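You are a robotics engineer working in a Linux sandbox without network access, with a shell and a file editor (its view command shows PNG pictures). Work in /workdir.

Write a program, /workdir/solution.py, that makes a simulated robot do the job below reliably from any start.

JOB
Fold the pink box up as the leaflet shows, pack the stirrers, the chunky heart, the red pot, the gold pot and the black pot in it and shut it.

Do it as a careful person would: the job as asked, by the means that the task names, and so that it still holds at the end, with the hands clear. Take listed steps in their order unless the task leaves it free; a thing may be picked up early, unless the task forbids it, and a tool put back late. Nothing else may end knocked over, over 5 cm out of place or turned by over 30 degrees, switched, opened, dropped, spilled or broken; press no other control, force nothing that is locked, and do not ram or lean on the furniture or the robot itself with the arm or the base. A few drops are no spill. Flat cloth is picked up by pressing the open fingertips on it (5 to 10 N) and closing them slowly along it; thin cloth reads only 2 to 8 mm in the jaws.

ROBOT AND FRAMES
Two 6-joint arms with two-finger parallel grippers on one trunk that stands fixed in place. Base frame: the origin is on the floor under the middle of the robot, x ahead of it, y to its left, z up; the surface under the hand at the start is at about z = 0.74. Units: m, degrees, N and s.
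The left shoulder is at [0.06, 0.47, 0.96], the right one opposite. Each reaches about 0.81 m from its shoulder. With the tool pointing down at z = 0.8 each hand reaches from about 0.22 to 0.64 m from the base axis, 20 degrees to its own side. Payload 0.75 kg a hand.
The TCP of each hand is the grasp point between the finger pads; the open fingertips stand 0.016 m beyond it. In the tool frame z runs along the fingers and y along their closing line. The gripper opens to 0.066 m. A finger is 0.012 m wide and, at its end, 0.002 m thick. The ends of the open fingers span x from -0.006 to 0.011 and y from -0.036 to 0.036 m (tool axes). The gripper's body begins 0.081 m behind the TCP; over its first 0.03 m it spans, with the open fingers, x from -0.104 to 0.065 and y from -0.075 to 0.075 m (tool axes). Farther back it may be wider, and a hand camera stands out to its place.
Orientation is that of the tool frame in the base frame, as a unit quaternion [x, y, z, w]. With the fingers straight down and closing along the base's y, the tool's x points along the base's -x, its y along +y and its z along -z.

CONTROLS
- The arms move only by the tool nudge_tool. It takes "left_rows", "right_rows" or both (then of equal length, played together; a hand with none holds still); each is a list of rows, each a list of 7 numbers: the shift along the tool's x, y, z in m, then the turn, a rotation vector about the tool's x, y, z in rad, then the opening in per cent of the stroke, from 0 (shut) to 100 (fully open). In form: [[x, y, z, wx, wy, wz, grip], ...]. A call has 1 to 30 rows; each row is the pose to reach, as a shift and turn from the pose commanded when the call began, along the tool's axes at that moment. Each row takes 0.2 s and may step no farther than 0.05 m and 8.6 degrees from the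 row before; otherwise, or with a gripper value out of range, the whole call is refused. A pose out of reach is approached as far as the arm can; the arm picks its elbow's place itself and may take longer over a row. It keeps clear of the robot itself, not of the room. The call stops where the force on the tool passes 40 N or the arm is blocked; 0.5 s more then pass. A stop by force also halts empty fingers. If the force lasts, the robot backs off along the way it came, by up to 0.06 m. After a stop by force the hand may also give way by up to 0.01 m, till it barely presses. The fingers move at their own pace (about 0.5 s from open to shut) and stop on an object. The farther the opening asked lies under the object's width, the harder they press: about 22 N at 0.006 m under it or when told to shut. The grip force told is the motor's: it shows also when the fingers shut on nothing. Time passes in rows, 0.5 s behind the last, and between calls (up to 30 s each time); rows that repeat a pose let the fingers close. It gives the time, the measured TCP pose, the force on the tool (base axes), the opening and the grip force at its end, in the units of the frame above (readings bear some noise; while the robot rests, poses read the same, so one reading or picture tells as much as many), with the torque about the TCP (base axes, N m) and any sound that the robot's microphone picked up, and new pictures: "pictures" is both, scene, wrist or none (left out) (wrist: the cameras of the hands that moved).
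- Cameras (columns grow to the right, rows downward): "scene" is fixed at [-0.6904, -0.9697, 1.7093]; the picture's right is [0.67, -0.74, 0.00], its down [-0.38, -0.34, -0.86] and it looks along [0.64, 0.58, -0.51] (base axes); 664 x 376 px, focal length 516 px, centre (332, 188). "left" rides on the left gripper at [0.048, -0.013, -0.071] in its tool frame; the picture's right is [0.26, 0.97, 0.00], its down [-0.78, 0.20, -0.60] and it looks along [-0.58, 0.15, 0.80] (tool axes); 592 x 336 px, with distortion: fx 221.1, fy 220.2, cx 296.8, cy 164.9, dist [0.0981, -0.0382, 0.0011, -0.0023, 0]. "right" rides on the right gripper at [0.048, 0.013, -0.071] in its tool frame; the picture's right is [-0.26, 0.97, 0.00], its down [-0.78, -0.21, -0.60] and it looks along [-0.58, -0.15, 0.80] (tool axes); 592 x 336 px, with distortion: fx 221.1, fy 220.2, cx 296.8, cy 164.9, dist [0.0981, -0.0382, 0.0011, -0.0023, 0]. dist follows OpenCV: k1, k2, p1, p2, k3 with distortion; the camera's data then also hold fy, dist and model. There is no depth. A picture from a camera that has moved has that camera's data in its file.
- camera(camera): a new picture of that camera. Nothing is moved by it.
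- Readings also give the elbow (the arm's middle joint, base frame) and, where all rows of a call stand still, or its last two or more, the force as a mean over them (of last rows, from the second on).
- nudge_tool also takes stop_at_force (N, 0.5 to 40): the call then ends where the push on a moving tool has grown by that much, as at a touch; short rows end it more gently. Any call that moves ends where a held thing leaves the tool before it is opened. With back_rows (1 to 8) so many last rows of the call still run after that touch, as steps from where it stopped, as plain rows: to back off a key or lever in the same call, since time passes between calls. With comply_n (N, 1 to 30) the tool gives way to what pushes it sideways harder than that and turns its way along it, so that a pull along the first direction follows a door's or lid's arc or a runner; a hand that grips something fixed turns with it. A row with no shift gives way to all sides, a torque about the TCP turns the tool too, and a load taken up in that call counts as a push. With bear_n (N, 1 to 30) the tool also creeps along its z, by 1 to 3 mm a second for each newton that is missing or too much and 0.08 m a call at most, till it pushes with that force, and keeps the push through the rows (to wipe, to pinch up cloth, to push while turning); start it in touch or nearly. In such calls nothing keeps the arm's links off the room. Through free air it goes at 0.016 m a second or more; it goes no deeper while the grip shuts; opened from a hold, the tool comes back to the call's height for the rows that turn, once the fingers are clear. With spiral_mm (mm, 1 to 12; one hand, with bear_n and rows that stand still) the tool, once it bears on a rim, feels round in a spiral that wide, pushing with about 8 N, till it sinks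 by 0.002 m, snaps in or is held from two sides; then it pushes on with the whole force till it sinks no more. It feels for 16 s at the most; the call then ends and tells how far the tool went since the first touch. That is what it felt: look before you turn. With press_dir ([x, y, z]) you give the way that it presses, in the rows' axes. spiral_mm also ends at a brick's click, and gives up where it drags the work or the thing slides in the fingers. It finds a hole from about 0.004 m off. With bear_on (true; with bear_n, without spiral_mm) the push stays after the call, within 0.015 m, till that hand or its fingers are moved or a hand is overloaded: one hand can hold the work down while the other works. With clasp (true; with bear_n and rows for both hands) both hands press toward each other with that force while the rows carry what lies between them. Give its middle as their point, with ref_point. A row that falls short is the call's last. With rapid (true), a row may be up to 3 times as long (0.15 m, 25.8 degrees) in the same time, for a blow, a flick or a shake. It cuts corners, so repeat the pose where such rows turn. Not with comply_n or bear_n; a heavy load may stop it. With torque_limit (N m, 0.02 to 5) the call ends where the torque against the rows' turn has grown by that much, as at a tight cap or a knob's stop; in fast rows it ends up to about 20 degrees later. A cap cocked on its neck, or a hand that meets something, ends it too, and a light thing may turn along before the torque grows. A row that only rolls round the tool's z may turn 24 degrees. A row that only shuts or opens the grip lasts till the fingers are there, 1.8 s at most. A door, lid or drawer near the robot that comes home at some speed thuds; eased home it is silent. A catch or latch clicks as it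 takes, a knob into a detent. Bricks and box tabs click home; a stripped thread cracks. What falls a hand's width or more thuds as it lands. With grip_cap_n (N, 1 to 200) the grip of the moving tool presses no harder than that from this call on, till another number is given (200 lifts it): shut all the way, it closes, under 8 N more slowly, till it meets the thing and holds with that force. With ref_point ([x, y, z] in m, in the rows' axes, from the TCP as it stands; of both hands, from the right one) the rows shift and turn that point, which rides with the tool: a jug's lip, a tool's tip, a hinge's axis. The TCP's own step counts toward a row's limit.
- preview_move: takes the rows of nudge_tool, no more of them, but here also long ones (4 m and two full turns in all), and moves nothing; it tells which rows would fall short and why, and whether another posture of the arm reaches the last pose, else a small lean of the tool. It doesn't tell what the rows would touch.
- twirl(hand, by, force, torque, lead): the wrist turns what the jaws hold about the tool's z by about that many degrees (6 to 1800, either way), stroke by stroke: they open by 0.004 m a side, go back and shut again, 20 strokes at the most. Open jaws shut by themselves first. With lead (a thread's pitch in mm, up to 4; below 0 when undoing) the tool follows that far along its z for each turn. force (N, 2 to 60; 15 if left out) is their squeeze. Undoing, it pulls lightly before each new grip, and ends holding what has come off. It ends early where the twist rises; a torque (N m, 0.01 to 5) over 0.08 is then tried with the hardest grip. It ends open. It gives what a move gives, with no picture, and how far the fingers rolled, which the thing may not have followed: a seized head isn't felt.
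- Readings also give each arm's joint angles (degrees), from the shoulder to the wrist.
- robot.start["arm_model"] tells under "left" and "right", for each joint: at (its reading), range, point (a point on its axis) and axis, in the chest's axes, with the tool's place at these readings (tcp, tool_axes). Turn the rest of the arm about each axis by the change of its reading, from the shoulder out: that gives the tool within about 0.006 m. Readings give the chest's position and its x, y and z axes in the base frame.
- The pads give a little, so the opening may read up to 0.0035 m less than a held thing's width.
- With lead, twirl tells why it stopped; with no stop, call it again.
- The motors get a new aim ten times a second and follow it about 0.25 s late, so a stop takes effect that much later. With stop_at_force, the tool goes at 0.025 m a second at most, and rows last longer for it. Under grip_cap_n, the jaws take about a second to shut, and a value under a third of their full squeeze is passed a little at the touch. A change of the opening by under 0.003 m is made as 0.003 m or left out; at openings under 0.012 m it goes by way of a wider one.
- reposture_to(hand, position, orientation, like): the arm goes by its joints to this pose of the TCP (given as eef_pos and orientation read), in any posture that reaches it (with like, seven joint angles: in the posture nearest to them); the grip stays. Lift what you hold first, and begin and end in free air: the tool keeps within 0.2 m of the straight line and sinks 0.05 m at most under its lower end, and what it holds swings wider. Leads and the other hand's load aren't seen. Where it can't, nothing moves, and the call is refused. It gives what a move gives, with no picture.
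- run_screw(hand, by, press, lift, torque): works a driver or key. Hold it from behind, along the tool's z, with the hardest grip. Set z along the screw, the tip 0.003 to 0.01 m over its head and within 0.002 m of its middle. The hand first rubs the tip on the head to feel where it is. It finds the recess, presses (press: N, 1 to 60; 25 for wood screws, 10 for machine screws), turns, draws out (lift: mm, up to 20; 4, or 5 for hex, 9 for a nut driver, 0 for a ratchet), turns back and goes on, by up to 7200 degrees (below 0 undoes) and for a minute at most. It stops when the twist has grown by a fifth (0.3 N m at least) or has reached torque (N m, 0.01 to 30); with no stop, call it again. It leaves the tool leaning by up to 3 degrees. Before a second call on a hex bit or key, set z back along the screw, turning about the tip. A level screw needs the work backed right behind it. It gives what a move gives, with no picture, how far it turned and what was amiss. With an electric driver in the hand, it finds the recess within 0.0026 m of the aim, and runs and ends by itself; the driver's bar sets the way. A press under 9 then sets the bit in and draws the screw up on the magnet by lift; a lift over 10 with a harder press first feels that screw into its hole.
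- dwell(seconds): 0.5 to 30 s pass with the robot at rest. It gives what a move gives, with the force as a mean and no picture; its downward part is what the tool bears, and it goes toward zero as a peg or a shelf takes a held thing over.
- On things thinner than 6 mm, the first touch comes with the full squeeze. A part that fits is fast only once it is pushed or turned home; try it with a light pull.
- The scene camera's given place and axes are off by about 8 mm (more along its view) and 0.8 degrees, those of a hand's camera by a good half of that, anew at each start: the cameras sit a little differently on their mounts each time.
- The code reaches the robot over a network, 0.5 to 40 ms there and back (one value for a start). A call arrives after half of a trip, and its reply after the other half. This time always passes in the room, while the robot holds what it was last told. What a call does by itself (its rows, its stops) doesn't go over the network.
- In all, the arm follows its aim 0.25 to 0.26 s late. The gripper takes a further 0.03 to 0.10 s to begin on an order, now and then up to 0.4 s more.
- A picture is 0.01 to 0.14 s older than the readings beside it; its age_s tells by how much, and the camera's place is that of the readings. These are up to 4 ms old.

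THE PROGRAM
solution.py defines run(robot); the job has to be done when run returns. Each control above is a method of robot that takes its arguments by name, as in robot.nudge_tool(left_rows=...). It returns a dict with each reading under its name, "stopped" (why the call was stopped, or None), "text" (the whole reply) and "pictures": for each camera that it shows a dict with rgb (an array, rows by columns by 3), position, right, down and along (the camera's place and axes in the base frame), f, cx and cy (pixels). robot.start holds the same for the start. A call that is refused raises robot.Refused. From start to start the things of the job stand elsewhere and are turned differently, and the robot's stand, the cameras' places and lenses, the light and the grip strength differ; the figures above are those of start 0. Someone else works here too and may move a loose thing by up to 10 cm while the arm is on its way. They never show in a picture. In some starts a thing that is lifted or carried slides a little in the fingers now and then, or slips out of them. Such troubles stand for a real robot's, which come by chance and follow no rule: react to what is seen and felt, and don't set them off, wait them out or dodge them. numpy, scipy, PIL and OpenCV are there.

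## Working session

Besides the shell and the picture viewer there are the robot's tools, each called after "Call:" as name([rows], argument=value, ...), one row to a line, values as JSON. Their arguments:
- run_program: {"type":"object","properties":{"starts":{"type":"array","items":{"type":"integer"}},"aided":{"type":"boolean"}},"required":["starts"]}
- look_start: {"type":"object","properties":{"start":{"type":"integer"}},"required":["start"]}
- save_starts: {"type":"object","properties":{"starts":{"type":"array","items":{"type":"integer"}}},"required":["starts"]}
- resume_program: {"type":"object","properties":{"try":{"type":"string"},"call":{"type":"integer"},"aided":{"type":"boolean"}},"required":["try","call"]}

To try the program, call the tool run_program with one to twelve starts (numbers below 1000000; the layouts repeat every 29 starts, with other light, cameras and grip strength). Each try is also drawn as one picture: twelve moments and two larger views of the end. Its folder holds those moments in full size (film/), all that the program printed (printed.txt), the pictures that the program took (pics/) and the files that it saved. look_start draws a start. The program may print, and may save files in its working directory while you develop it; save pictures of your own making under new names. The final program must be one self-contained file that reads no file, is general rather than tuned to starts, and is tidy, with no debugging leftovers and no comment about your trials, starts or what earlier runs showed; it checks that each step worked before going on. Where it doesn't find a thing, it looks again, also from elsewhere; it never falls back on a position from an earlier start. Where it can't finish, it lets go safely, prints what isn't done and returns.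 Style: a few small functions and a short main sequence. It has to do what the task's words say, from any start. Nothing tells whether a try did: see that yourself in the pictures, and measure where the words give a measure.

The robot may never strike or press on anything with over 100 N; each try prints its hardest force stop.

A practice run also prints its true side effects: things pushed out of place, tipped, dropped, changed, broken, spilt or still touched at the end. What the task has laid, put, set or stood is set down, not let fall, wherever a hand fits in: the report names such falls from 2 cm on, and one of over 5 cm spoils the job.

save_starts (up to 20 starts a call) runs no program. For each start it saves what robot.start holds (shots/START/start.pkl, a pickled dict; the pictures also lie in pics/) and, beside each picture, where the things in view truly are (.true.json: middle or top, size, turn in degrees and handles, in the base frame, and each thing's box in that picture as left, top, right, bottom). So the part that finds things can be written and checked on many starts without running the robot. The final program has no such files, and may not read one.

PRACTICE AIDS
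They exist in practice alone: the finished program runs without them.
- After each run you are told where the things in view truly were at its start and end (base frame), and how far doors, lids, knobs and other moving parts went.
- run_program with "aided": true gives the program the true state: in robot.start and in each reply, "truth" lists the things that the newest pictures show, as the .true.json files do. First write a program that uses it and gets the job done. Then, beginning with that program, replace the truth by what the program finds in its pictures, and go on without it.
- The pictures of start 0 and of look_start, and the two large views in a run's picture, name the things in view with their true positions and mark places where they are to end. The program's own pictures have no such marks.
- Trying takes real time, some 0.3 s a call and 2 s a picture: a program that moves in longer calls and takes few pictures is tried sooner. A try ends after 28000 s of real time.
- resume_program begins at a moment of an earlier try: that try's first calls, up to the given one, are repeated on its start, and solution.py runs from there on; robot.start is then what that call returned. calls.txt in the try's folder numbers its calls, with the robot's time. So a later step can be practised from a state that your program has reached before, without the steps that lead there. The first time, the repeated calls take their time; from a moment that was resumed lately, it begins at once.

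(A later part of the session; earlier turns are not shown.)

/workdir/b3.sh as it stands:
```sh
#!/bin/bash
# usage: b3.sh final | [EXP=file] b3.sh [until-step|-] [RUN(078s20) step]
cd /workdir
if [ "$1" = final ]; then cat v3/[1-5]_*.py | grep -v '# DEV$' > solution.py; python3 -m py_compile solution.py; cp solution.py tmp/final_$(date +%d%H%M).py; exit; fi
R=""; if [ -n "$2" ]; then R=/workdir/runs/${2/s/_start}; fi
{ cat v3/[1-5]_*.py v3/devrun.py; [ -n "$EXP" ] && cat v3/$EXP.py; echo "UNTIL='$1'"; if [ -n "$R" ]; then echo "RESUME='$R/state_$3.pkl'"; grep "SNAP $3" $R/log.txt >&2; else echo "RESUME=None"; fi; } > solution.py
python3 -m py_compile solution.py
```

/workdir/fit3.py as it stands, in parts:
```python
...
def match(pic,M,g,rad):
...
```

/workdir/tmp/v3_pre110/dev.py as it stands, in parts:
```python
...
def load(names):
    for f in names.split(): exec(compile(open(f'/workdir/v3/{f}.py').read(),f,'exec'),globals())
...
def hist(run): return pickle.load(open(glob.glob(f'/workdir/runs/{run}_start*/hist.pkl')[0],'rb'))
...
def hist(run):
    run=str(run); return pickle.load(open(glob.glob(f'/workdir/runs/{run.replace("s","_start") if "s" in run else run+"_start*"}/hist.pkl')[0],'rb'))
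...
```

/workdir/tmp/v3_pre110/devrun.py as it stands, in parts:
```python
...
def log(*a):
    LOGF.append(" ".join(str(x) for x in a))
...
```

```bash
cd /workdir && cat v3/2_see.py
```

```text
# --------------------------------------------------------------------------------------------------- the box's shape

CARD = 0.0026
SIDE = {1: "right", -1: "left"}
END = {1: "back", -1: "front"}


def mirrored(half):
    return half + [(-x, y) for x, y in half[::-1]]


def design():
    """Each panel's parent and its outline in the flat blank (mm), whose first and last corner lie on the crease."""
    inner = [(93.6, -144.4), (91.6, -193.8), (70, -193.8), (66, -196.7), (38, -196.7), (34, -193.8)]
    wing = [(92.4, 141.7), (111.2, 153), (124.4, 170.3), (135.2, 191.5), (135.2, 278), (92.4, 294.8)]
    wall = [(96.5, -83.2), (147.7, -83.2), (147.7, 83.2), (96.5, 83.2)]
    ear = [(100, 83.2), (100, 142.7), (135.7, 142.7), (145.8, 122.8), (145.8, 83.2)]
    panels = {"base": (None, mirrored([(96.5, 86.5), (96.5, -86.5)])),
              "front wall": ("base", mirrored([(97.5, -86.5), (97.5, -137.5)])),
              "wall top": ("front wall", mirrored([(95.5, -137.5), (95.5, -144.4)])),
              "inner wall": ("wall top", mirrored(inner)),
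              "back wall": ("base", mirrored([(96.3, 86.5), (96.3, 137.7)])),
              "lid": ("back wall", mirrored([(92.4, 137.7), (92.4, 300.5)])),
              "lid flap": ("lid", mirrored([(87.7, 300.5), (75.6, 344.1)]))}
    for s, side in SIDE.items():
        panels[f"{side} lid wing"] = ("lid", [(s * x, y) for x, y in wing])
        panels[f"{side} side"] = ("base", [(s * x, y) for x, y in wall])
        for t, end in END.items():
            panels[f"{side} {end} ear"] = (f"{side} side", [(s * x, t * y) for x, y in ear])
    return panels


class Panel:
    """A panel of the blank, with its crease and with points along its edges."""

    def __init__(self, parent, outline):
        self.parent, self.outline = parent, np.c_[outline, np.zeros(len(outline))] / 1000
        a, b, middle = self.outline[0], self.outline[-1], self.outline.mean(0)
        self.pivot = (a + b) / 2 + Z * CARD / 2
        self.outward = unit(np.cross(Z, b - a))
        self.outward *= np.sign(self.outward @ (middle - a))
        self.width = ((self.outline - a) @ self.outward).max()
        self.points, self.along = along_lines(zip(self.outline, np.roll(self.outline, -1, 0)), 0.004)
        self.normals = np.cross(self.along, Z)
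        self.normals *= np.sign(((self.points - middle) * self.normals).sum(1))[:, None]

    def fold(self, degrees):
        R = rotmat(np.radians(degrees) * np.cross(self.outward, Z))
        return pose(R, self.pivot - R @ self.pivot)


def cell_of(pts):
    """The row and column of points of the flat blank in its map."""
    return np.clip(pts[:, 1] * 2000 + 420, 0, 1139).astype(int), np.clip(pts[:, 0] * 2000 + 320, 0, 639).astype(int)


def blank_map():
    """The number of the panel in each cell of the flat blank, or -1."""
    labels = np.full((1140, 640), -1, np.int16)
    for i, panel in enumerate(PANELS.values()):
        cv2.fillPoly(labels, [np.column_stack(cell_of(panel.outline)[::-1]).astype(np.int32)], i)
    return labels


PANELS = {name: Panel(*entry) for name, entry in design().items()}
BLANK = blank_map()
EDGE_OWNER = np.concatenate([[i] * len(panel.points) for i, panel in enumerate(PANELS.values())])
EDGE_POINTS = np.vstack([panel.points for panel in PANELS.values()])
EDGE_ALONG = np.vstack([panel.along for panel in PANELS.values()])
EDGE_NORMALS = np.vstack([panel.normals for panel in PANELS.values()])
EDGE_IS_CUT = BLANK[cell_of(EDGE_POINTS + 0.0015 * EDGE_NORMALS)] < 0
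IN_DOUBLE_WALL = np.array([name.endswith("front ear") for name in PANELS])


def tray(angles):
    """Where the base lies in the box's frame: on the table, or in the air if the box is "tipped" onto its lid."""
    return PANELS["base"].fold(angles["back wall"]) if angles.get("tipped") else np.eye(4)


def frames(angles):
    """Where each panel lies in the box's frame for the given angles of the creases."""
    found = {None: tray(angles)}
    for name, panel in PANELS.items():
        found[name] = found[panel.parent] @ panel.fold(angles[name]) if angles.get(name) else found[panel.parent]
    return np.array(list(found.values())[1:])


def turned(Ts, vectors):
    return np.einsum("nij,nj->ni", Ts[:, :3, :3], vectors)


def placed(Ts, pts):
    return turned(Ts, pts) + Ts[:, :3, 3]


def surface(angles, spacing):
    """Points spread over the panels, in the box's frame."""
    xs, ys = np.meshgrid(np.arange(-0.144, 0.15, spacing), np.arange(-0.19, 0.345, spacing))
    pts = np.c_[xs.ravel(), ys.ravel(), np.full(xs.size, CARD / 2)]
    owner = BLANK[cell_of(pts)]
    return placed(frames(angles)[owner[owner >= 0]], pts[owner >= 0])


def first_hit(Ts, eye, targets):
    """How far along the rays from the eye, as a share of the way to each target, the box is met."""
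    nearest = np.full(len(targets), np.inf)
    for i, T in enumerate(Ts):
        start, rays = (eye - T[:3, 3]) @ T[:3, :3], (targets - eye) @ T[:3, :3]
        share = (np.clip(start[2], 0, CARD) - start[2]) / (rays[:, 2] + 1e-12)
        hit = (share > 0) & (BLANK[cell_of(start + share[:, None] * rays)] == i)
        nearest[hit] = np.minimum(nearest[hit], share[hit])
    return nearest


def visible_edges(Ts, eye, pixel):
    """The edge points at which the eye sees pink beside a cut face or the background; `pixel` is a pixel's angle.

    Gives their panels, their places in the blank, and the ways along them and from the pink side across them."""
    owner, upper = np.tile(EDGE_OWNER, 2), np.repeat([1.0, -1.0], len(EDGE_OWNER))[:, None]
    in_blank = np.tile(EDGE_POINTS, (2, 1)) + (upper > 0) * CARD * Z
    pts, face = placed(Ts[owner], in_blank), Ts[owner, :3, 2] * upper
    along, normal = (turned(Ts[owner], np.tile(vectors, (2, 1))) for vectors in (EDGE_ALONG, EDGE_NORMALS))
    sight = pts - eye
    reach, across = np.linalg.norm(sight, axis=1), np.cross(sight, along)
    across /= np.linalg.norm(across, axis=1, keepdims=True) + 1e-12
    broad = CARD * np.abs((across * face).sum(1)) > pixel * reach
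    on_cut = np.tile(EDGE_IS_CUT, 2) & ((sight * normal).sum(1) < 0) & broad
    across *= np.sign((across * np.where(on_cut[:, None], -face, normal)).sum(1))[:, None]
    pink, close, beyond = (first_hit(Ts, eye, pts + across * (k * pixel * reach)[:, None]) for k in (-3, 0.6, 4))
    outline = ((sight * face).sum(1) < 0) & np.isinf(close) & np.isinf(beyond)
    seen = np.isfinite(pink) & (outline | on_cut & (close > 1 - 0.004 / reach))
    return owner[seen], in_blank[seen], along[seen], across[seen]


# --------------------------------------------------------------------------------------- finding the box in pictures

FINGER = np.array([(-1, 0, 16), (9, 0, 16), (9, 2, 16), (-1, 2, 16), (18, 20, -24),
                   (-25, 0, -50), (26, 0, -50), (28, 36, -50), (-25, 36, -50)]) / 1000
CAMERA_SPREAD = np.array([0.008, 0.008, 0.008, 0.002, 0.002, 0.002])
PINK = np.array([1.36, 1.0, 1.0])


def project(pic, pts):
    """The pixels of points given in the camera's frame."""
    z = np.maximum(pts[..., 2], 1e-4)
    x, y = pts[..., 0] / z, pts[..., 1] / z
    if "dist" in pic:
        k1, k2, p1, p2, k3 = pic["dist"]
        r2 = np.minimum(x * x + y * y, 2.6)
        k = 1 + r2 * (k1 + r2 * (k2 + r2 * k3))
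        x, y = x * k + 2 * p1 * x * y + p2 * (r2 + 2 * x * x), y * k + p1 * (r2 + 2 * y * y) + 2 * p2 * x * y
    return np.stack([pic["f"] * x + pic["cx"], pic.get("fy", pic["f"]) * y + pic["cy"]], -1)


def sample(image, xy):
    rows = np.clip(xy, -9, 9999).astype(np.float32).reshape(-1, xy.shape[-2], 2)
    return cv2.remap(image, rows, None, cv2.INTER_LINEAR, borderMode=cv2.BORDER_REPLICATE).reshape(xy.shape[:-1])


class View:
    """A picture with its pinkness, its brightness and the part of it that no finger hides.

    Where the red is overexposed and the other colours suit the card, the card's red is put in its place."""

    def __init__(self, pic, arm=None):
        self.pic, self.arm, self.told = pic, arm, camera_pose(pic)
        self.rgb = (pic["rgb"] * (arm.balance if arm else 1)).astype(np.float32)
        r, g, b = np.moveaxis(self.rgb, 2, 0)
        raw = pic["rgb"].astype(np.float32)
        self.burnt, self.white = np.clip((raw[..., 0] - 240) / 12, 0, 1), np.clip((raw[..., 1] - 244) / 8, 0, 1)
        r = r + self.burnt * (1 - self.white) * np.maximum(float(PINK[0]) * g - 4 * np.maximum(g - b, 0) - r, 0)
        self.pink, self.value = np.minimum(r - g, 1.5 * (r + b - 2 * g)), np.maximum(r, np.maximum(g, b))
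        free = np.ones(r.shape, np.uint8)
        if arm is not None:
            self.q = arm.q
            for side in (1, -1):
                corners = (FINGER + Y * arm.gap / 2) * [1, side, 1]
                edges = np.vstack([np.linspace(a, b, 6) for a in corners for b in corners])
                hull = cv2.convexHull(self.pixels(arm.mount @ twist(arm.error[9:]), edges).astype(np.int32))
                cv2.fillConvexPoly(free, hull, 0)
        self.free = cv2.erode(free, np.ones((7, 7), np.uint8), borderValue=0).astype(np.float32)

    def camera(self, error=None):
        """The camera's true pose, by the arm's calibration or by another one."""
        if self.arm is None:
            return self.told
        error = self.arm.error if error is None else error
        return self.arm.correction(self.q, error) @ self.told @ twist(error[9:])

    def pixels(self, T, pts):
        return project(self.pic, apply(inv(T), pts))

    def shows(self, T, pts):
        local = apply(inv(T), pts)
        ahead = (local[..., 2] > 0.03) & (np.hypot(local[..., 0], local[..., 1]) < 1.5 * local[..., 2])
        return ahead & (sample(self.free, project(self.pic, local)) > 0.5)


def cross_lines(view, T, pts, along, across, reach):
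    """Lines of pixels across projected edges, their directions and the offsets of their samples."""
    uv = view.pixels(T, pts)
    tangent = view.pixels(T, pts + along * 1e-3) - uv
    normal = tangent[:, ::-1] * [-1, 1] / (np.linalg.norm(tangent, axis=1, keepdims=True) + 1e-9)
    normal *= np.sign(((view.pixels(T, pts + across * 1e-3) - uv) * normal).sum(1))[:, None]
    steps = np.arange(-reach - 4, reach + 4.01, 0.5)
    return uv[:, None] + steps[:, None] * normal[:, None], normal, steps


def peaks(strength, weight, xy):
    """The peak on each line that weighs most, to a fraction of a pixel, and whether there is one."""
    score = weight * ((strength >= np.roll(strength, 1, 1)) & (strength > np.roll(strength, -1, 1)))
    i, k = score.argmax(1).clip(1, strength.shape[1] - 2), np.arange(len(xy))
    a, b, c = strength[k, i - 1], strength[k, i], strength[k, i + 1]
    shift = np.clip(0.5 * (a - c) / np.minimum(a - 2 * b + c, -1e-6), -1, 1)
    return xy[k, i] + shift[:, None] * (xy[k, i + 1] - xy[k, i]), score[k, i] > 0


class Match:
    """The box's edges as they are found within `reach` pixels of where a camera at T in its frame expects them."""

    def __init__(self, view, T, angles, reach):
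        Ts = frames(angles)
        owner, in_blank, along, across = visible_edges(Ts, T[:3, 3], 1 / view.pic["f"])
        pts = placed(Ts[owner], in_blank)
        distinct = np.unique(np.c_[view.pixels(T, pts) // 3, in_blank[:, 2]], axis=0, return_index=True)[1]
        hidden = IN_DOUBLE_WALL[owner] & (angles.get("inner wall", 0) > 75)
        used = np.intersect1d(distinct, np.flatnonzero(view.shows(T, pts) & ~hidden))
        used = used if len(used) else [0]
        xy, self.normal, steps = cross_lines(view, T, pts[used], along[used], across[used], reach)
        pink, value = sample(view.pink, xy), sample(view.value, xy)
        fall, within = -ndimage.gaussian_filter1d(pink, 1.6, axis=1, order=1), np.roll(pink, 4, 1)
        allowed = (within > 0.15 * (np.roll(value, 4, 1) + 20)) & (fall > 0.045 * within)
        allowed &= (sample(view.free, xy) > 0.5) & (np.abs(steps) <= reach)
        weight = allowed * np.minimum(fall / np.maximum(within, 1), 0.12) / (1 + (steps / reach)**2)
        self.found, exists = peaks(fall, weight, xy)
        self.view, self.owner, self.pts = view, owner[used], in_blank[used]
        self.expected = np.sum((value.max(1) >= 70) | (pink.max(1) >= 12))
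        self.keep(exists)

    def keep(self, chosen):
        self.owner, self.pts = self.owner[chosen], self.pts[chosen]
        self.found, self.normal = self.found[chosen], self.normal[chosen]

    def misfit(self, T, angles):
        return ((self.view.pixels(T, placed(frames(angles)[self.owner], self.pts)) - self.found) * self.normal).sum(1)


class Fit:
    """The box's place and creases that suit a picture best, sought from a guess in which some creases are loose.

    `frame` is the place as the arm that looked has to take it, with the errors of its calibration, and `share` the
    part of the expected edges that was found."""

    def __init__(self, view, place, angles, loose=(), reaches=(14, 8, 4, 2.5), slack=1.0):
        names = [name for name in PANELS if name in loose or angles.get(name)]
        spread = np.r_[0.01, 0.01, 0.06, CAMERA_SPREAD * slack, [15 if name in loose else 2 for name in names]]
        camera, x = view.camera(), np.zeros(len(spread))

        def state(x):
            creases = {name: angles.get(name, 0) + change for name, change in zip(names, x[9:])}
            return inv(slid(place, x)) @ camera @ twist(x[3:9]), {**angles, **creases}

        def residuals(x):
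            T, creases = state(x)
            return np.r_[self.match.misfit(T, creases), np.repeat([min(creases[name] + 1, 0) for name in names], 8)]

        for reach in reaches:
            self.match = Match(view, *state(x), reach)
            x = solve(residuals, spread, reach / 5, x, 2)
        T, self.angles = state(x)
        self.match.keep(np.abs(self.match.misfit(T, self.angles)) < 1.0)
        self.place, self.frame = slid(place, x), camera @ inv(T)
        found, expected = len(self.match.owner), self.match.expected
        self.share, self.score = found / (expected + 20), 2 * found - expected - 2 * np.sum((x / spread)**2)


def search(view, near, angles, span):
    """How well, and where within `span` of a guess, the box covers the most pink and the least of other colours."""
    is_pink = view.pink > 0.12 * (view.value + 20)
    evidence = view.free * np.where(is_pink, 1, -1.0 * (view.value > 70))
    evidence = cv2.resize(evidence, None, fx=0.25, fy=0.25, interpolation=cv2.INTER_AREA)
    outlines = [apply(T, panel.outline) for T, panel in zip(frames(angles), PANELS.values())]
    corners, cuts = np.vstack(outlines), np.cumsum([len(outline) for outline in outlines[:-1]])

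    def covered(pixels):
        mask = np.zeros(evidence.shape, np.uint8)
        for outline in np.split(pixels.clip(-2000, 2000).astype(np.int32), cuts):
            cv2.fillPoly(mask, [outline], 1, shift=2)
        return np.vdot(evidence, mask)

    for step, turn, count in ((0.02, 0.1, int(span / 0.02)), (0.005, 0.025, 4)):
        shifts, options = step * np.mgrid[-count:count + 1, -count:count + 1, 0:1].reshape(3, -1).T, []
        for yaw in turn * np.arange(-8, 9):
            T = slid(near, [0, 0, yaw])
            scores = [covered(pixels) for pixels in view.pixels(view.camera(), apply(T, corners) + shifts[:, None])]
            options.append((max(scores), shifted(T, shifts[np.argmax(scores)])))
        score, near = best(options)
    return score / (np.sum(evidence > 0.5) + 1), near


def best(options):
    """The option with the highest score, which is its first entry."""
    return max(options, key=lambda option: option[0])


# --------------------------------------------------------------------------------- calibrating the arms on the blank

FINGER_LINES = np.array([[(-0.8, 32.9, 16), (8.9, 32.9, 15.9)], [(-14.6, 36.5, -24), (-0.8, 32.9, 16)],
                         [(8.9, 35.1, 16), (17.2, 51.5, -24)]]) / 1000
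FINGER_POINTS, FINGER_ALONG = along_lines([*FINGER_LINES, *(FINGER_LINES * [1, -1, 1])], 0.0018)
ARM_SPREAD = np.r_[np.radians([1, 1, 1, 3, 3, 3, 1, 0.7, 0.5, 0.4, 0.4, 0.4]), [0.004] * 3]
# the hand, a spot on the blank, the hand's yaw, pitch and roll, and the camera's distance
SIGHTS = [("right", (0, 0), 0, -8, 0, 0.32), ("right", (0, 0.2), -25, -12, 0, 0.25),
          ("right", (0.02, 0.14), 90, 10, 0, 0.25), ("right", (0.02, -0.02), 120, 15, 15, 0.22),
          ("right", (0, -0.08), 70, 0, -15, 0.2), ("left", (0, -0.1), -75, 0, 0, 0.3),
          ("left", (0, -0.1), -20, 0, -15, 0.25), ("left", (0, -0.13), -80, 0, 0, 0.18),
          ("left", (0, 0), -80, 30, 0, 0.27), ("left", (0.02, -0.12), -135, 5, 15, 0.24),
          ("right", (0.06, 0.1), 40, 25, 0, 0.2)]


class Fingers:
    """The edges of the dark, open fingers in a hand's picture, which tell how its camera sits."""

    def __init__(self, view):
        self.view, self.offset = view, np.zeros(6)
        outward = FINGER_POINTS - np.array([0.004, 0.039, -0.014]) * np.where(FINGER_POINTS[:, 1:2] > 0, 1, [1, -1, 1])
        for reach in (26, 16, 8, 4, 3):
            T = view.arm.mount @ twist(self.offset)
            xy, normal, steps = cross_lines(view, T, FINGER_POINTS, FINGER_ALONG, outward, reach)
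            value = sample(view.value, xy)
            rise = ndimage.gaussian_filter1d(value, 2, axis=1, order=1)
            found, exists = peaks(rise, rise * (rise > 4) * (np.roll(value, 7, 1) < 75) * (np.abs(steps) <= reach), xy)
            self.pts, self.found, self.normal = FINGER_POINTS[exists], found[exists], normal[exists]
            self.offset = solve(self.misfit, ARM_SPREAD[9:], reach / 10, self.offset)
        self.count = np.sum(np.abs(self.misfit(self.offset)) < 0.5)

    def misfit(self, offset):
        return ((self.view.pixels(self.view.arm.mount @ twist(offset), self.pts) - self.found) * self.normal).sum(1)


def adjust(rig, place, matches, fingers):
    """Fits both arms' errors and the blank's place to all matches; gives the place and the worst picture's misfit."""
    def misfits(x):
        errors = {rig.left: x[:15], rig.right: x[15:30]}
        return ([match.misfit(inv(slid(place, x[30:])) @ match.view.camera(errors[match.view.arm]), {}) for match in matches]
                + [2 * seen.misfit(errors[arm][9:]) for arm, seen in fingers.items()])

    x = np.r_[rig.left.error, rig.right.error, np.zeros(3)]
    for scale in (5, 0.7):
        x = solve(lambda x: np.concatenate(misfits(x)), np.r_[ARM_SPREAD, ARM_SPREAD, 0.1, 0.1, 0.3], scale, x)
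    for arm, error in zip(rig.arms, (x[:15], x[15:30])):
        arm.error, arm.aim = error, fk(arm.hand, true_joints(arm.aim_q, error))
    return slid(place, x[30:]), max(np.median(np.abs(misfit)) for misfit in misfits(x)[:len(matches)])


def viewpoint(arm, target, yaw, pitch, roll, distance):
    """The pose from which a hand's camera sees a point just before its fingertips."""
    R = down(yaw, pitch, roll)
    return arm.within_reach(pose(R, target - R @ (unit([-0.36, 0, 0.93]) * distance + arm.mount[:3, 3])))


def balance_colours(view):
    """Sets the camera's gains so that the card, if it fills much of the picture, has its usual pink."""
    card = (view.pink > 0.07 * (view.value + 20)) & (view.value > 90) & (view.burnt < 0.5)
    if card.mean() > 0.08:
        colour = np.median(view.pic["rgb"][card], axis=0)
        view.arm.balance = PINK * colour[1] / colour
    return View(view.pic, view.arm)


def sight_blank(rig, place, fingers):
    """Looks at the blank from many sides; gives its place if all pictures agree."""
    matches, worst = [], np.inf
    for hand, spot, *how in SIGHTS:
        arm, other = rig.arms if hand == "left" else rig.arms[::-1]
        T = viewpoint(arm, apply(place, [*spot, 0]), *how)
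        if not arm.reaches(T):
            continue
        rig.park(other)
        rig.swing(arm, T, gap=STROKE)
        view = balance_colours(rig.look(arm))
        fingers[arm] = max(fingers[arm], Fingers(view), key=lambda seen: seen.count)
        fit = Fit(view, place, {}, slack=3)
        if fit.share < 0.6:
            fit = Fit(view, search(view, place, {}, 0.1)[1], {}, reaches=(24, 14, 8, 4, 2.5), slack=5)
        if fit.share > 0.6:
            matches.append(fit.match)
            place, worst = adjust(rig, place, matches, fingers)
        log("sight", hand, fingers[arm].count, round(fit.share, 2), round(worst, 2))  # DEV
    enough = all(sum(match.view.arm is arm for match in matches) >= 3 for arm in rig.arms)
    return place if enough and worst < 2 else None


def calibrate(rig):
    """Finds the blank in the room in front of the robot and, with it, the errors of both arms; gives its place."""
    pictures = rig.robot.start["pictures"]
    fingers = {arm: Fingers(View(pictures[arm.hand], arm)) for arm in rig.arms}
    for arm in rig.arms:
        arm.error[9:] = fingers[arm].offset
    views = [View(pictures["scene"]), View(pictures["right"], rig.right)]
    for _ in range(3):
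        _, guess = best([search(view, flat(0.38, -0.08, np.pi), {}, 0.24) for view in views])
        place = sight_blank(rig, guess, fingers)
        if place is not None:
            return place
        for arm in rig.arms:
            arm.error[:9] = 0
            rig.park(arm)
        views = [View(rig.call("camera", camera="scene")["pictures"]["scene"]), rig.look(rig.right)]
    raise Trouble("the blank is not found")


# ------------------------------------------------------------------------------------------ keeping track of the box

def best_fit(view, states, guesses):
    """The best fit that begins at one of the states (place, angles), with one of the guesses for its creases."""
    fits = [Fit(view, place, {**angles, **guess}, guess) for place, angles in states for guess in guesses or [{}]]
    return max(fits, key=lambda fit: fit.score)


class Box:
    """What is known of the box: its place on the table and the angles of its creases."""

    def __init__(self, rig, place):
        self.rig, self.place, self.angles, self.view = rig, place, {}, None

    def tipped(self):
        return self.angles.get("tipped", False)

    def postures(self):
        """The angles as they are known and, while the box can rock between its base and its lid, after that."""
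        rocked = {**self.angles, "tipped": not self.tipped()}
        return [self.angles, rocked] if 20 < self.angles.get("back wall", 0) < 45 else [self.angles]

    def look(self, arm, hand, *guesses):
        """Finds the box from a pose of the hand in its frame, with guesses for the creases that may have moved.

        Gives the box's frame for this arm. Where the box is not where it was, it is sought, also from higher up."""
        for height in (0, 0, 0.1, 0, 0.18, 0):
            self.rig.swing(arm, arm.within_reach(raised(self.place @ hand, height)), gap=STROKE)
            view = self.rig.look(arm)
            fit = best_fit(view, [(self.place, self.angles)], guesses)
            if fit.share < 0.75:
                elsewhere = [(search(view, self.place, angles, 0.16)[1], angles) for angles in self.postures()]
                fit = max(fit, best_fit(view, elsewhere, guesses), key=lambda fit: fit.score)
            note(self, view, fit, guesses)  # DEV
            if fit.share > 0.55:
                moved = apart(fit.place, self.place)[0]
                self.place, self.angles, self.view = fit.place, fit.angles, view
                if moved < 0.025 and not height:
                    return fit.frame
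        raise Trouble("the box is not found")

    def in_glare(self, name, angle):
        """Whether the last picture is burnt to white where a panel lies at an angle."""
        panel = self.place @ frames({**self.angles, name: angle})[list(PANELS).index(name)]
        pts = apply(panel, PANELS[name].points - 0.004 * PANELS[name].normals)
        return sample(self.view.white, self.view.pixels(self.view.camera(), pts)).mean() > 0.05


def either(name, angles):
    return [{name: angle} for angle in angles]


def above(x, y, height, closing=X, lean=0):
    """A pose in the box's frame from which a hand looks at it."""
    return hand_at(np.eye(4), [x, y, height], slant(Y, lean), closing)


CREASE_VIEWS = {"right side": above(0.04, 0.15, 0.12), "left side": above(-0.04, 0.15, 0.12),
                "right lid wing": above(0.05, 0.29, 0.12), "left lid wing": above(-0.03, 0.29, 0.12),
                "lid flap": above(0.08, 0.28, 0.12), "wall top": above(0.09, -0.08, 0.14, -Y)}
TRAY_VIEW = above(0.05, 0.1, 0.15)
FRONT_VIEW = above(0.08, -0.14, 0.15, -Y, 25)
LID_VIEW = above(0.05, 0.27, 0.24, X, -5)
FLAP_VIEW = above(0.11, -0.15, 0.1, -Y, 45)
```

```bash
cd /workdir && cat v3/devrun.py v3/e_end.py v3/e_drop.py; ls runs | tail -20
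```

```text
# ---------------------------------------------------------------- DEV
import os, traceback, time, pickle
LOGF = []
def log(*a):
    LOGF.append(" ".join(str(x) for x in a))
np.set_printoptions(precision=4, suppress=True, linewidth=200)
TRUTH = {}
class Proxy:
    def __init__(s, robot, n=0):
        s.robot, s.n, s.start, s.Refused, s.last, s.hist, s.short = robot, n, robot.start, robot.Refused, robot.start, [], 0
    def __getattr__(s, name):
        def f(**kw):
            s.n += 1
            r = s.last = getattr(s.robot, name)(**kw)
            TRUTH.update({x["name"].replace("pink box ", ""): x for x in r.get("truth") or []})
            if r.get("stopped"): log("STOP", s.n, r["stopped"][:90])
            if "out of reach" in r["text"]:
                s.short += 1; log("SHORT", s.n, [l[:150] for l in r["text"].split("\n") if "out of reach" in l])
            if r.get("heard"): log("HEARD", s.n, r["heard"])
            s.hist.append((s.n, name, {k: v for k, v in r.items() if k != "pictures"}))
            return r
        return f
def short(n): return "".join(w[0] for w in n.split()).upper()
LAST = {}
def changes():
    out = []
    for k, x in sorted(TRUTH.items()):
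        if "now" in x and abs(x["now"] - LAST.get(k, 0)) > 2.5:
            LAST[k] = x["now"]; out.append(f"{short(k)}={x['now']:.0f}")
    return " ".join(out)
def planar(T): return np.array([T[0, 3], T[1, 3], np.arctan2(T[1, 0], T[0, 0]) % (2 * np.pi)])
def tru(rig, tag="", minor=False):
    b = TRUTH.get("pink box")
    log(f"[{rig.robot.n}]", tag, changes(), f"t{b['tilt']}" if b and b["tilt"] else "")
MIDS = {"pink box": (0, 0), "right side": (122.2, 0), "left side": (-122.2, 0), "front wall": (0, -112), "back wall": (0, 112), "lid": (0, 219), "inner wall": (0, -169), "wall top": (0, -141),
        "right front ear": (122.9, -113), "left front ear": (-122.9, -113), "right back ear": (122.9, 113), "left back ear": (-122.9, 113)}
def true_box(rig):
    t = {x["name"].replace("pink box ", ""): x for x in rig.robot.last.get("truth") or []}
    b = t.get("pink box") or TRUTH.get("pink box")
    if b is None: return None
    ks = [k for k in MIDS if k in t and abs(t[k]["centre"][2] - 0.7412) < 0.002]
    if len(ks) < 3 or "lid" not in ks: return flat(*b["centre"][:2], np.radians(b["yaw"]))
    A = np.array([MIDS[k] for k in ks]) / 1e3; B = np.array([t[k]["centre"][:2] for k in ks])
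    a, bb = (A - A.mean(0)) @ [1, 1j], (B - B.mean(0)) @ [1, 1j]
    yaw = np.angle((bb * a.conj()).sum())
    return flat(*(B.mean(0) - rz(yaw)[:2, :2] @ A.mean(0)), yaw)
SHOTS, SWINGS = [], []
def keep(rig, v, tag, **more):
    SHOTS.append(dict(tag=tag, n=rig.robot.n, pic=v.pic, cam=v.camera(), truth=dict(TRUTH), box=true_box(rig), tools=[(a.tool(), a.gap) for a in rig.arms], hand=v.arm.hand if v.arm else "scene", **more))
def note(box, view, fit, guesses):
    rig = box.rig
    keep(rig, view, "box", place=box.place, angles=dict(box.angles), guesses=guesses)
    T = true_box(rig)
    e = "" if T is None else ((planar(fit.place) - planar(T)) * [1e3, 1e3, 57.3]).round().astype(int)
    bad = " ".join(f"{short(k)}:{a:.0f}/{TRUTH[k]['now']:.0f}" if k in TRUTH else f"{short(k)}:{a:.0f}" for k, a in fit.angles.items() if guesses and k in guesses[0] or k in TRUTH and abs(a - TRUTH[k]["now"]) > 6)
    changes()
    log(f"[{rig.robot.n}] #{len(SHOTS) - 1}{view.arm.hand[0] if view.arm else 's'} {fit.share:.2f}", (planar(fit.place) * [1e3, 1e3, 57.3]).round().astype(int), e, bad)
def noted(rig, view, thing, seen):
    keep(rig, view, "thing " + thing.name)
    out = []
    for t, (sc, T) in seen.items():
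        x = TRUTH.get(t.name)
        if t is thing or sc > 0.66 and x and np.linalg.norm(T[:2, 3] - x["centre"][:2]) > 0.02:
            e = "" if x is None else (((T[:2, 3] - x["centre"][:2]) * 1e3).round().astype(int), x["tilt"])
            out.append(f"{t.name[:4]} {sc:.2f} {(T[:2, 3] * 1e3).round().astype(int)} {e}".replace("array", ""))
    log(f"[{rig.robot.n}] #{len(SHOTS) - 1}", *out)
def snapshot(rig, box, name):
    robot, rig.robot = rig.robot, None
    pickle.dump((robot.n, rig, box, TRUTH), open(f"state_{name}.pkl", "wb"))
    rig.robot = robot
    log("== SNAP", name, robot.n)
def run(robot):
    import sys, types
    mod = sys.modules.setdefault(Arm.__module__, types.ModuleType(Arm.__module__))
    for k, v in list(globals().items()):
        if isinstance(v, type): setattr(mod, k, v)
    t0 = time.time()
    robot = Proxy(robot)
    try:
        names = [s.__name__ for s in STEPS]
        if RESUME:
            robot.n, rig, box, t = pickle.load(open(RESUME, "rb"))
            TRUTH.update(t); changes()
            rig.robot = robot
            for a in rig.arms: a.note(robot.start)
            rig.regain(rig.arms)
            first = names.index(RESUME.split("state_")[1][:-4])
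        else:
            rig, first = Rig(robot), 0
            box = Box(rig, calibrate(rig))
        for step in STEPS[first:]:
            snapshot(rig, box, step.__name__)
            if step.__name__ == UNTIL: break
            carry_out(step, rig, box)
        print("ended")
    except Exception:
        log(traceback.format_exc()[-900:]); print(traceback.format_exc()[-70:])
    log("real", round(time.time() - t0), "cpu", round(time.process_time()))
    open("log.txt", "w").write("\n".join(LOGF) + "\n")
    pickle.dump(SWINGS, open("swings.pkl", "wb")); pickle.dump(robot.hist, open("hist.pkl", "wb")); pickle.dump(SHOTS, open("shots.pkl", "wb"))
def st(rig, frame, tag):
    l, r = rig.arms
    if "wall top" not in TRUTH: return
    T = {k: TRUTH[k]["now"] for k in ("front wall", "wall top", "inner wall", "left side", "right side")}
    log(f"[{rig.robot.n}]", tag, " ".join(f"{short(k)}{v:.0f}" for k, v in T.items()), "t", TRUTH["pink box"]["tilt"], "L", (l.tip(frame) * 1e3).round(), round(l.gap * 1e3, 1), l.squeeze, "R", (r.tip(frame) * 1e3).round(1), r.force[2])

def end(rig, box): pass
STEPS.append(end)

def sl(rig, frame):
    r = rig.right
    T = {k: TRUTH[k]["now"] for k in ("back wall", "lid", "lid flap") if k in TRUTH}
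    log(f"[{rig.robot.n}]", " ".join(f"{short(k)}{v:.0f}" for k, v in T.items()), "t", TRUTH["pink box"]["tilt"], "R", (r.tip(frame, -STROKE / 2) * 1e3).round(), r.force.round())
_put_in, _puts = put_in, [0]
def put_in(rig, thing, grip, put):
    _puts[0] += 1
    if _puts[0] == 1:
        put = shifted(put, [0, SHIFT, 0]) @ pose(p=-0.0 * Z)
        log("BAD PUT", SHIFT)
    _put_in(rig, thing, grip, put)
    log("    stirrers", TRUTH["stirrers"]["centre"], TRUTH["stirrers"]["tilt"])
SHIFT = 0.036
DROPS = {"stirrers": 5, "chunky heart": 3, "red pot": 1, "gold pot": 6, "black pot": 7}
_put_in = put_in
def put_in(rig, thing, grip, put):
    k = DROPS.pop(thing.name, None)
    if k is None: return _put_in(rig, thing, grip, put)
    arm, underside = rig.left, apply(inv(grip), np.c_[thing.outline, np.zeros(len(thing.outline))])
    way = [raised(T, TABLE + CARRY - apply(T, underside)[:, 2].min()) for T in arm.way_to(raised(put, CARRY))]
    rig.go(arm, *way[:k], speed=0.018)
    rig.go(arm, arm.aim, gap=arm.gap + 0.008)
    log("DROPPED", thing.name, (arm.aim[:3, 3] * 1e3).round())
    rig.go(arm, arm.within_reach(raised(arm.aim, 0.09)), speed=0.015)
110_start38
110_start39
110_start41
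110_start43
110_start44
110_start45
110_start46
111_start176
111_start182
111_start47
111_start48
111_start61
111_start62
111_start63
111_start64
111_start65
111_start66
112_start47
113_start47
114_start47
```

```bash
cd /workdir && ./b3.sh final && cp -r v3 tmp/v3_pre115 && grep -h "STOP" runs/11[01]_start*/log.txt | grep -v "left the tool" | head -30; cat tmp/near.py; grep -l "its limit" runs/11[01]_*/log.txt
```

```text
STOP 43 stopped in row 2 (right hand): the force on the tool passed its limit at 40 N (the reading
STOP 78 stopped in row 2 (right hand): the force on the tool passed its limit at 40 N (the reading
STOP 104 stopped in row 2 (right hand): the force on the tool passed its limit at 40 N (the reading
STOP 104 stopped in row 2 (right hand): the force on the tool passed its limit at 40 N (the reading
STOP 458 stopped in row 2 (right hand): the force on the tool passed its limit at 42 N (the reading
STOP 462 stopped in row 6 (right hand): the force on the tool passed its limit at 40 N (the reading
STOP 488 stopped in row 2 (right hand): the force on the tool passed its limit at 40 N (the reading
"""near.py GLOB: one line per logged run with the calls per step and whatever was unusual"""
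import glob,re,sys,pickle,numpy as np
for p in sorted(glob.glob(f'/workdir/runs/{sys.argv[1]}/log.txt')):
    L=open(p).read().split('\n'); snaps=[(l.split()[2],int(l.split()[3])) for l in L if l.startswith('== SNAP')]
    calls=np.diff([0]+[n for _,n in snaps]); step='cal'; ev=[]; shares=[]
    for l in L:
        if l.startswith('== SNAP'): step=l.split()[2]
        m=re.match(r'\[(\d+)\] #(\d+)([lr]) ([\d.]+)',l)
        if m:
            shares.append(float(m.group(4)))
            if float(m.group(4))<0.66: ev.append(f'low#{m.group(2)}:{m.group(4)}')
        if l.startswith(('OFF','RETRY','Traceback')) and step!='cal': ev.append(l.split()[0]+'@'+step+(l.split()[1] if l[0]=='O' else ''))
        if l.startswith('STOP') and 'left the tool' not in l: ev.append('F'+l.split()[1]+'@'+step)
        if l.startswith('SHORT') and step!='cal': ev.append('SHORT'+l.split()[1]+'@'+step)
    bad=sum(1 for l in L if l.startswith('sight') and float(l.split()[3])<=0.6)
    print(p.split('/')[-2][4:],snaps[-1][0] if snaps else None,calls,f'blind{bad}',' '.join(ev[:14]))
runs/110_start181/log.txt
runs/110_start44/log.txt
runs/110_start45/log.txt
runs/111_start176/log.txt
runs/111_start48/log.txt
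runs/111_start65/log.txt
```

```bash
cd /workdir && grep -h "stir " runs/0[89]*_start*/log.txt runs/1[01]*_start*/log.txt | awk '{for(i=1;i<=NF;i++) if($i=="stir") print $(i+1)}' | sort -n | uniq -c | head -60; sed -n '/SNAP pack_things/,$p' runs/111_start48/log.txt
```

```text
      6 0.18
     18 0.19
     12 0.20
      1 0.22
      5 0.23
      4 0.24
      2 0.25
      9 0.27
      6 0.28
      5 0.29
      7 0.30
      4 0.31
      3 0.32
      1 0.33
      1 0.34
      2 0.35
      1 0.37
      2 0.40
      1 0.41
      1 0.42
      2 0.43
      1 0.45
      1 0.47
      2 0.48
      2 0.51
      1 0.52
      1 0.53
      1 0.56
      1 0.57
      1 0.61
      2 0.63
      5 0.64
      3 0.65
      1 0.67
      3 0.68
      4 0.69
      5 0.70
     16 0.71
      6 0.72
     16 0.73
     10 0.74
     26 0.75
     12 0.76
     10 0.77
      7 0.78
      9 0.79
      9 0.80
     13 0.81
      6 0.82
      5 0.83
      5 0.84
      3 0.85
      3 0.86
      1 0.87
== SNAP pack_things 566
[568] #54 stir 0.43 [528 323] (([2, 3]), 0)
[570] #55 stir 0.85 [531 324] (([5, 4]), 0)
[572] #56l 0.84 [371 -68 181] [4 1 1] 
[574] #57 stir 0.81 [530 325] (([4, 5]), 0)
[576] #58 stir 0.63 [530 321] (([4, 1]), 0)
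[579]    gripped 0.0189  
[584]    put 0.0189 [-6.  10.8  4.6]  
[588] #59l 0.82 [372 -67 181] [5 2 1] 
[590] #60 stir 0.75 [317 -63] (([ 5, -1]), 0)
[592] #61l 0.81 [371 -67 181] [4 2 1] 
[594] #62 chun 0.88 [506 219] (([5, 3]), 0)
[596] #63 chun 0.94 [506 218] (([5, 2]), 0)
[599]    gripped 0.0466  
[603]    put 0.0466 [-8.6 12.6  3.3]  
[607] #64l 0.83 [371 -67 181] [4 2 1] 
[609] #65 chun 0.89 [ 414 -105] (([8, 0]), 0)
[611] #66l 0.83 [371 -67 181] [4 2 1] 
[613] #67 red  0.91 [423 246] (([2, 4]), 0)
[615] #68 red  0.94 [424 245] (([3, 3]), 0)
[618]    gripped 0.033  
[622]    put 0.033 [-7.2 14.9  5.3]  
[626] #69l 0.83 [371 -66 181] [4 3 1] 
[628] #70 red  0.92 [ 356 -117] (([ 7, -1]), 0)
[630] #71l 0.84 [371 -67 181] [4 2 1] 
[632] #72 gold 0.87 [397 326] (([1, 3]), 0)
[634] #73 gold 0.93 [398 326] (([2, 3]), 0)
[637]    gripped 0.033  
[641]    put 0.033 [-2.  1.  3.]  
[645] #74l 0.83 [371 -66 181] [4 3 1] 
[647] #75 gold 0.84 [412 -29] (([ 7, -1]), 0)
[649] #76l 0.83 [371 -67 181] [4 2 1] 
[651] #77 blac 0.77 [335 243] (([2, 4]), 0)
[653] #78 blac 0.92 [335 242] (([2, 3]), 0)
[656]    gripped 0.0332  
[660]    put 0.0332 [ 1.6 -2.4  3.8]  
[664] #79l 0.84 [372 -66 181] [5 3 1] 
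[666] #80 blac 0.82 [370 -71] (([ 9, -2]), 0)
== SNAP shut_lid 667
[669] #81r 0.84 [373 -69 180] [6 0 0] BW:34/34 L:-1/-1
[671] #82l 0.84 [373 -68 181] [6 1 1] 
[682] #83l 0.78 [372 -65 181] [5 3 1] LBE:83/90 BW:91/90 LF:59/58 L:62/62
[685]    flap pushed [ 0.     -0.0803  0.0987] LF=82 
[686]    lid down [-0.0021 -0.0722  0.0601] BW=87 L=83 LF=97 
[690] #84l 0.80 [372 -67 181] [5 2 1] LBE:83/89 BW:87/87 LF:94/92 L:83/83
flap tip -0.07528202171958254 0.03755580067295972
[694]    lid pressed [ 0.0001 -0.0667  0.0481] L=95 LF=85 
[700] #85l 0.82 [373 -67 181] [5 2 0] LBE:83/90 BW:87/88 LF:92/85 L:93/95
== SNAP end 702
real 785 cpu 78
```

```bash
cd /workdir && cat > tmp/inbox.py <<'E'
import glob,re
rows=[]
for p in sorted(glob.glob('runs/0[789]*_start*/log.txt')+glob.glob('runs/1[01]*_start*/log.txt')):
    L=open(p).read().split('\n'); after=False
    for l in L:
        if '   put ' in l: after=True; continue
        m=re.match(r'\[(\d+)\] #(\d+) (stir|chun|red |gold|blac) ([\d.]+)',l)
        if after and m:
            rows.append((m.group(3),float(m.group(4)),p.split('/')[1])); after=False
for k in ('stir','chun','red ','gold','blac'):
    r=sorted(x[1:] for x in rows if x[0]==k); print(k,len(r),r[:7])
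E
python3 tmp/inbox.py
cat > tmp/stops.py <<'E'
import pickle,sys,numpy as np,glob
for p in sorted(glob.glob('runs/11[01]_*/hist.pkl')):
    H=pickle.load(open(p,'rb'))
    for i,(n,name,r) in enumerate(H):
        if r.get('stopped') and 'its limit' in r['stopped']:
            print(p.split('/')[1],n,r['stopped'][:200])
            for n2,nm,q in H[i-3:i+2]:
                print('   ',n2,nm,q['right_contact_force'],q['right_finger_gap'],q['right_gripper_force'],q['right_eef_pos'],q['right_joint angles'])
E
python3 tmp/stops.py
```

```text
stir 77 [(0.56, '114_start47'), (0.64, '077_start107'), (0.64, '111_start47'), (0.67, '081_start110'), (0.69, '102_start170'), (0.7, '082_start96'), (0.71, '076_start32')]
chun 76 [(0.34, '102_start170'), (0.7, '105_start170'), (0.77, '081_start110'), (0.84, '074_start4'), (0.86, '074_start12'), (0.86, '111_start61'), (0.86, '111_start62')]
red  74 [(0.87, '075_start27'), (0.88, '071_start6'), (0.88, '077_start102'), (0.89, '071_start8'), (0.89, '073_start10'), (0.89, '074_start12'), (0.89, '075_start24')]
gold 74 [(0.77, '105_start170'), (0.78, '097_start34'), (0.78, '099_start60'), (0.79, '082_start92'), (0.79, '082_start96'), (0.8, '075_start19'), (0.8, '097_start37')]
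blac 73 [(0.79, '077_start104'), (0.79, '102_start170'), (0.8, '074_start12'), (0.8, '077_start103'), (0.81, '071_start6'), (0.81, '074_start9'), (0.81, '077_start102')]
110_start181 43 stopped in row 2 (right hand): the force on the tool passed its limit at 40 N (the readings are from after the stop); the commanded pose is now the measured one
    40 nudge_tool [-12.5, -10.1, 22.9] 0.0549 4.8 [0.316, -0.1158, 0.7682] [42.8, 47.3, 0.0, 80.7, 26.3, 76.0, -52.1]
    41 nudge_tool [-9.1, -8.0, 23.7] 0.0532 6.0 [0.3203, -0.1151, 0.7688] [40.6, 52.0, 0.0, 74.6, 30.3, 84.0, -54.1]
    42 dwell [-7.6, -5.1, 24.2] 0.0528 5.9 [0.3209, -0.1146, 0.769] [40.6, 52.0, 0.0, 74.5, 30.3, 83.9, -54.1]
    43 nudge_tool [4.2, 2.8, 0.9] 0.0518 0.1 [0.321, -0.1137, 0.7688] [40.6, 52.1, 0.0, 74.3, 30.6, 83.9, -54.3]
    44 reposture_to [5.9, 3.5, 0.6] 0.0518 0.1 [0.3209, -0.1136, 0.7689] [40.6, 52.1, 0.0, 74.3, 30.6, 84.0, -54.3]
110_start44 78 stopped in row 2 (right hand): the force on the tool passed its limit at 40 N (the readings are from after the stop); the commanded pose is now the measured one
    75 nudge_tool [2.6, -7.6, 30.0] 0.0438 9.5 [0.3582, -0.2175, 0.7699] [56.9, 30.7, 0.0, 116.6, -53.5, 44.2, 35.3]
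    76 nudge_tool [1.2, -11.1, 30.5] 0.0403 4.6 [0.3581, -0.2172, 0.77] [60.4, 33.7, 0.0, 115.9, -60.7, 50.5, 45.2]
    77 dwell [1.9, -11.4, 28.6] 0.0403 3.6 [0.3581, -0.2167, 0.7698] [60.5, 33.8, 0.0, 115.8, -60.7, 50.6, 45.3]
    78 nudge_tool [-1.0, -2.3, 4.8] 0.0496 0.1 [0.3603, -0.2166, 0.7733] [60.5, 33.6, 0.0, 115.6, -61.1, 51.3, 45.1]
    79 reposture_to [-1.4, -3.7, 3.9] 0.0461 5.9 [0.3606, -0.2169, 0.7736] [60.5, 33.6, 0.0, 115.6, -61.1, 51.4, 45.1]
110_start45 104 stopped in row 2 (right hand): the force on the tool passed its limit at 40 N (the readings are from after the stop); the commanded pose is now the measured one
    101 nudge_tool [-12.1, -9.8, 24.8] 0.0536 6.6 [0.2912, -0.1997, 0.7677] [40.0, 40.4, 0.0, 96.0, 17.7, 74.5, -59.1]
    102 nudge_tool [-15.1, -11.3, 26.6] 0.0527 3.4 [0.2957, -0.1999, 0.7684] [38.1, 45.1, 0.0, 89.8, 19.8, 83.1, -60.5]
    103 dwell [-9.8, -7.9, 24.1] 0.0527 3.4 [0.2966, -0.199, 0.7685] [38.0, 45.3, 0.0, 89.5, 20.0, 83.2, -60.6]
    104 nudge_tool [2.6, 1.7, -3.3] 0.0592 0.0 [0.2961, -0.1981, 0.7714] [37.9, 45.0, 0.0, 89.5, 20.4, 83.7, -60.9]
    105 reposture_to [-5.4, -4.8, 2.4] 0.0558 0.1 [0.2965, -0.1986, 0.7712] [37.9, 45.0, 0.0, 89.5, 20.2, 83.7, -60.8]
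111_start176 104 stopped in row 2 (right hand): the force on the tool passed its limit at 40 N (the readings are from after the stop); the commanded pose is now the measured one
    101 nudge_tool [-13.9, -9.5, 22.7] 0.0543 5.8 [0.2999, -0.1879, 0.7687] [38.6, 40.3, 0.0, 95.5, 21.8, 72.5, -63.2]
    102 nudge_tool [-9.2, -5.5, 22.1] 0.0517 6.2 [0.3046, -0.187, 0.769] [36.6, 45.5, 0.0, 88.9, 24.3, 81.7, -64.9]
    103 dwell [-7.3, -3.8, 21.9] 0.0517 6.1 [0.3052, -0.1863, 0.7688] [36.6, 45.5, 0.0, 88.8, 24.4, 81.6, -64.9]
    104 nudge_tool [-0.6, -0.5, -1.7] 0.0578 0.0 [0.3038, -0.186, 0.7722] [36.6, 45.3, 0.0, 88.7, 24.7, 82.3, -64.9]
    105 reposture_to [-5.4, -3.9, 2.7] 0.0541 0.1 [0.3042, -0.1864, 0.7716] [36.6, 45.4, 0.0, 88.7, 24.6, 82.2, -64.9]
111_start48 458 stopped in row 2 (right hand): the force on the tool passed its limit at 42 N (the readings are from after the stop); the commanded pose is now the measured one
    455 nudge_tool [4.5, 0.0, 3.4] 0.062 0.1 [0.2824, -0.3057, 0.7674] [37.7, 15.4, 0.0, 137.3, -3.7, 27.0, -49.2]
    456 nudge_tool [-0.1, -3.4, 19.2] 0.0616 0.0 [0.281, -0.3067, 0.7576] [37.7, 17.3, 0.0, 137.5, -4.1, 24.9, -48.7]
    457 nudge_tool [-0.3, -5.7, 37.1] 0.0616 0.1 [0.2811, -0.3069, 0.7575] [37.8, 17.3, 0.0, 137.6, -4.6, 24.7, -48.0]
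    458 nudge_tool [-0.7, 1.3, 1.5] 0.0616 0.0 [0.2827, -0.3062, 0.7578] [37.6, 17.4, 0.0, 137.3, -4.2, 25.0, -48.2]
    459 reposture_to [0.4, 1.1, 1.6] 0.0616 0.0 [0.2827, -0.3062, 0.7578] [37.6, 17.4, 0.0, 137.3, -4.2, 25.0, -48.2]
111_start48 462 stopped in row 6 (right hand): the force on the tool passed its limit at 40 N (the readings are from after the stop); the commanded pose is now the measured one
    459 reposture_to [0.4, 1.1, 1.6] 0.0616 0.0 [0.2827, -0.3062, 0.7578] [37.6, 17.4, 0.0, 137.3, -4.2, 25.0, -48.2]
    460 reposture_to [-2.2, -0.7, 0.7] 0.0616 0.0 [0.2827, -0.3062, 0.7578] [37.6, 17.4, 0.0, 137.3, -4.2, 25.0, -48.2]
    461 nudge_tool [1.8, 0.3, -2.3] 0.0405 1.3 [0.2842, -0.3056, 0.7582] [37.4, 17.3, 0.0, 137.2, -4.1, 24.8, -49.0]
    462 nudge_tool [3.0, 1.3, 3.4] 0.031 0.0 [0.2893, -0.3045, 0.7633] [31.5, 22.7, 0.0, 126.1, 8.9, 44.3, -66.1]
    463 reposture_to [1.3, 0.9, 3.1] 0.0277 0.0 [0.2904, -0.3042, 0.7629] [31.5, 22.7, 0.0, 126.2, 8.8, 43.8, -66.0]
111_start65 488 stopped in row 2 (right hand): the force on the tool passed its limit at 40 N (the readings are from after the stop); the commanded pose is now the measured one
    485 nudge_tool [-16.7, -6.0, 23.9] 0.0443 6.3 [0.3138, -0.2993, 0.7673] [25.4, 35.7, 0.0, 106.6, 13.9, 70.8, -76.1]
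    486 nudge_tool [-16.9, -7.8, 26.5] 0.0435 3.9 [0.3176, -0.2992, 0.7676] [24.0, 40.9, 0.0, 100.1, 15.1, 79.8, -77.2]
    487 dwell [-13.5, -5.3, 26.0] 0.0432 4.1 [0.318, -0.299, 0.7676] [24.0, 41.0, 0.0, 99.9, 15.1, 80.0, -77.3]
    488 nudge_tool [-0.8, -0.7, 2.6] 0.0456 0.0 [0.3186, -0.298, 0.7683] [23.9, 41.1, 0.0, 99.7, 15.4, 80.3, -77.3]
    489 reposture_to [-1.0, -1.0, 3.5] 0.0427 0.1 [0.3191, -0.298, 0.7679] [23.9, 41.1, 0.0, 99.7, 15.3, 80.1, -77.3]
```

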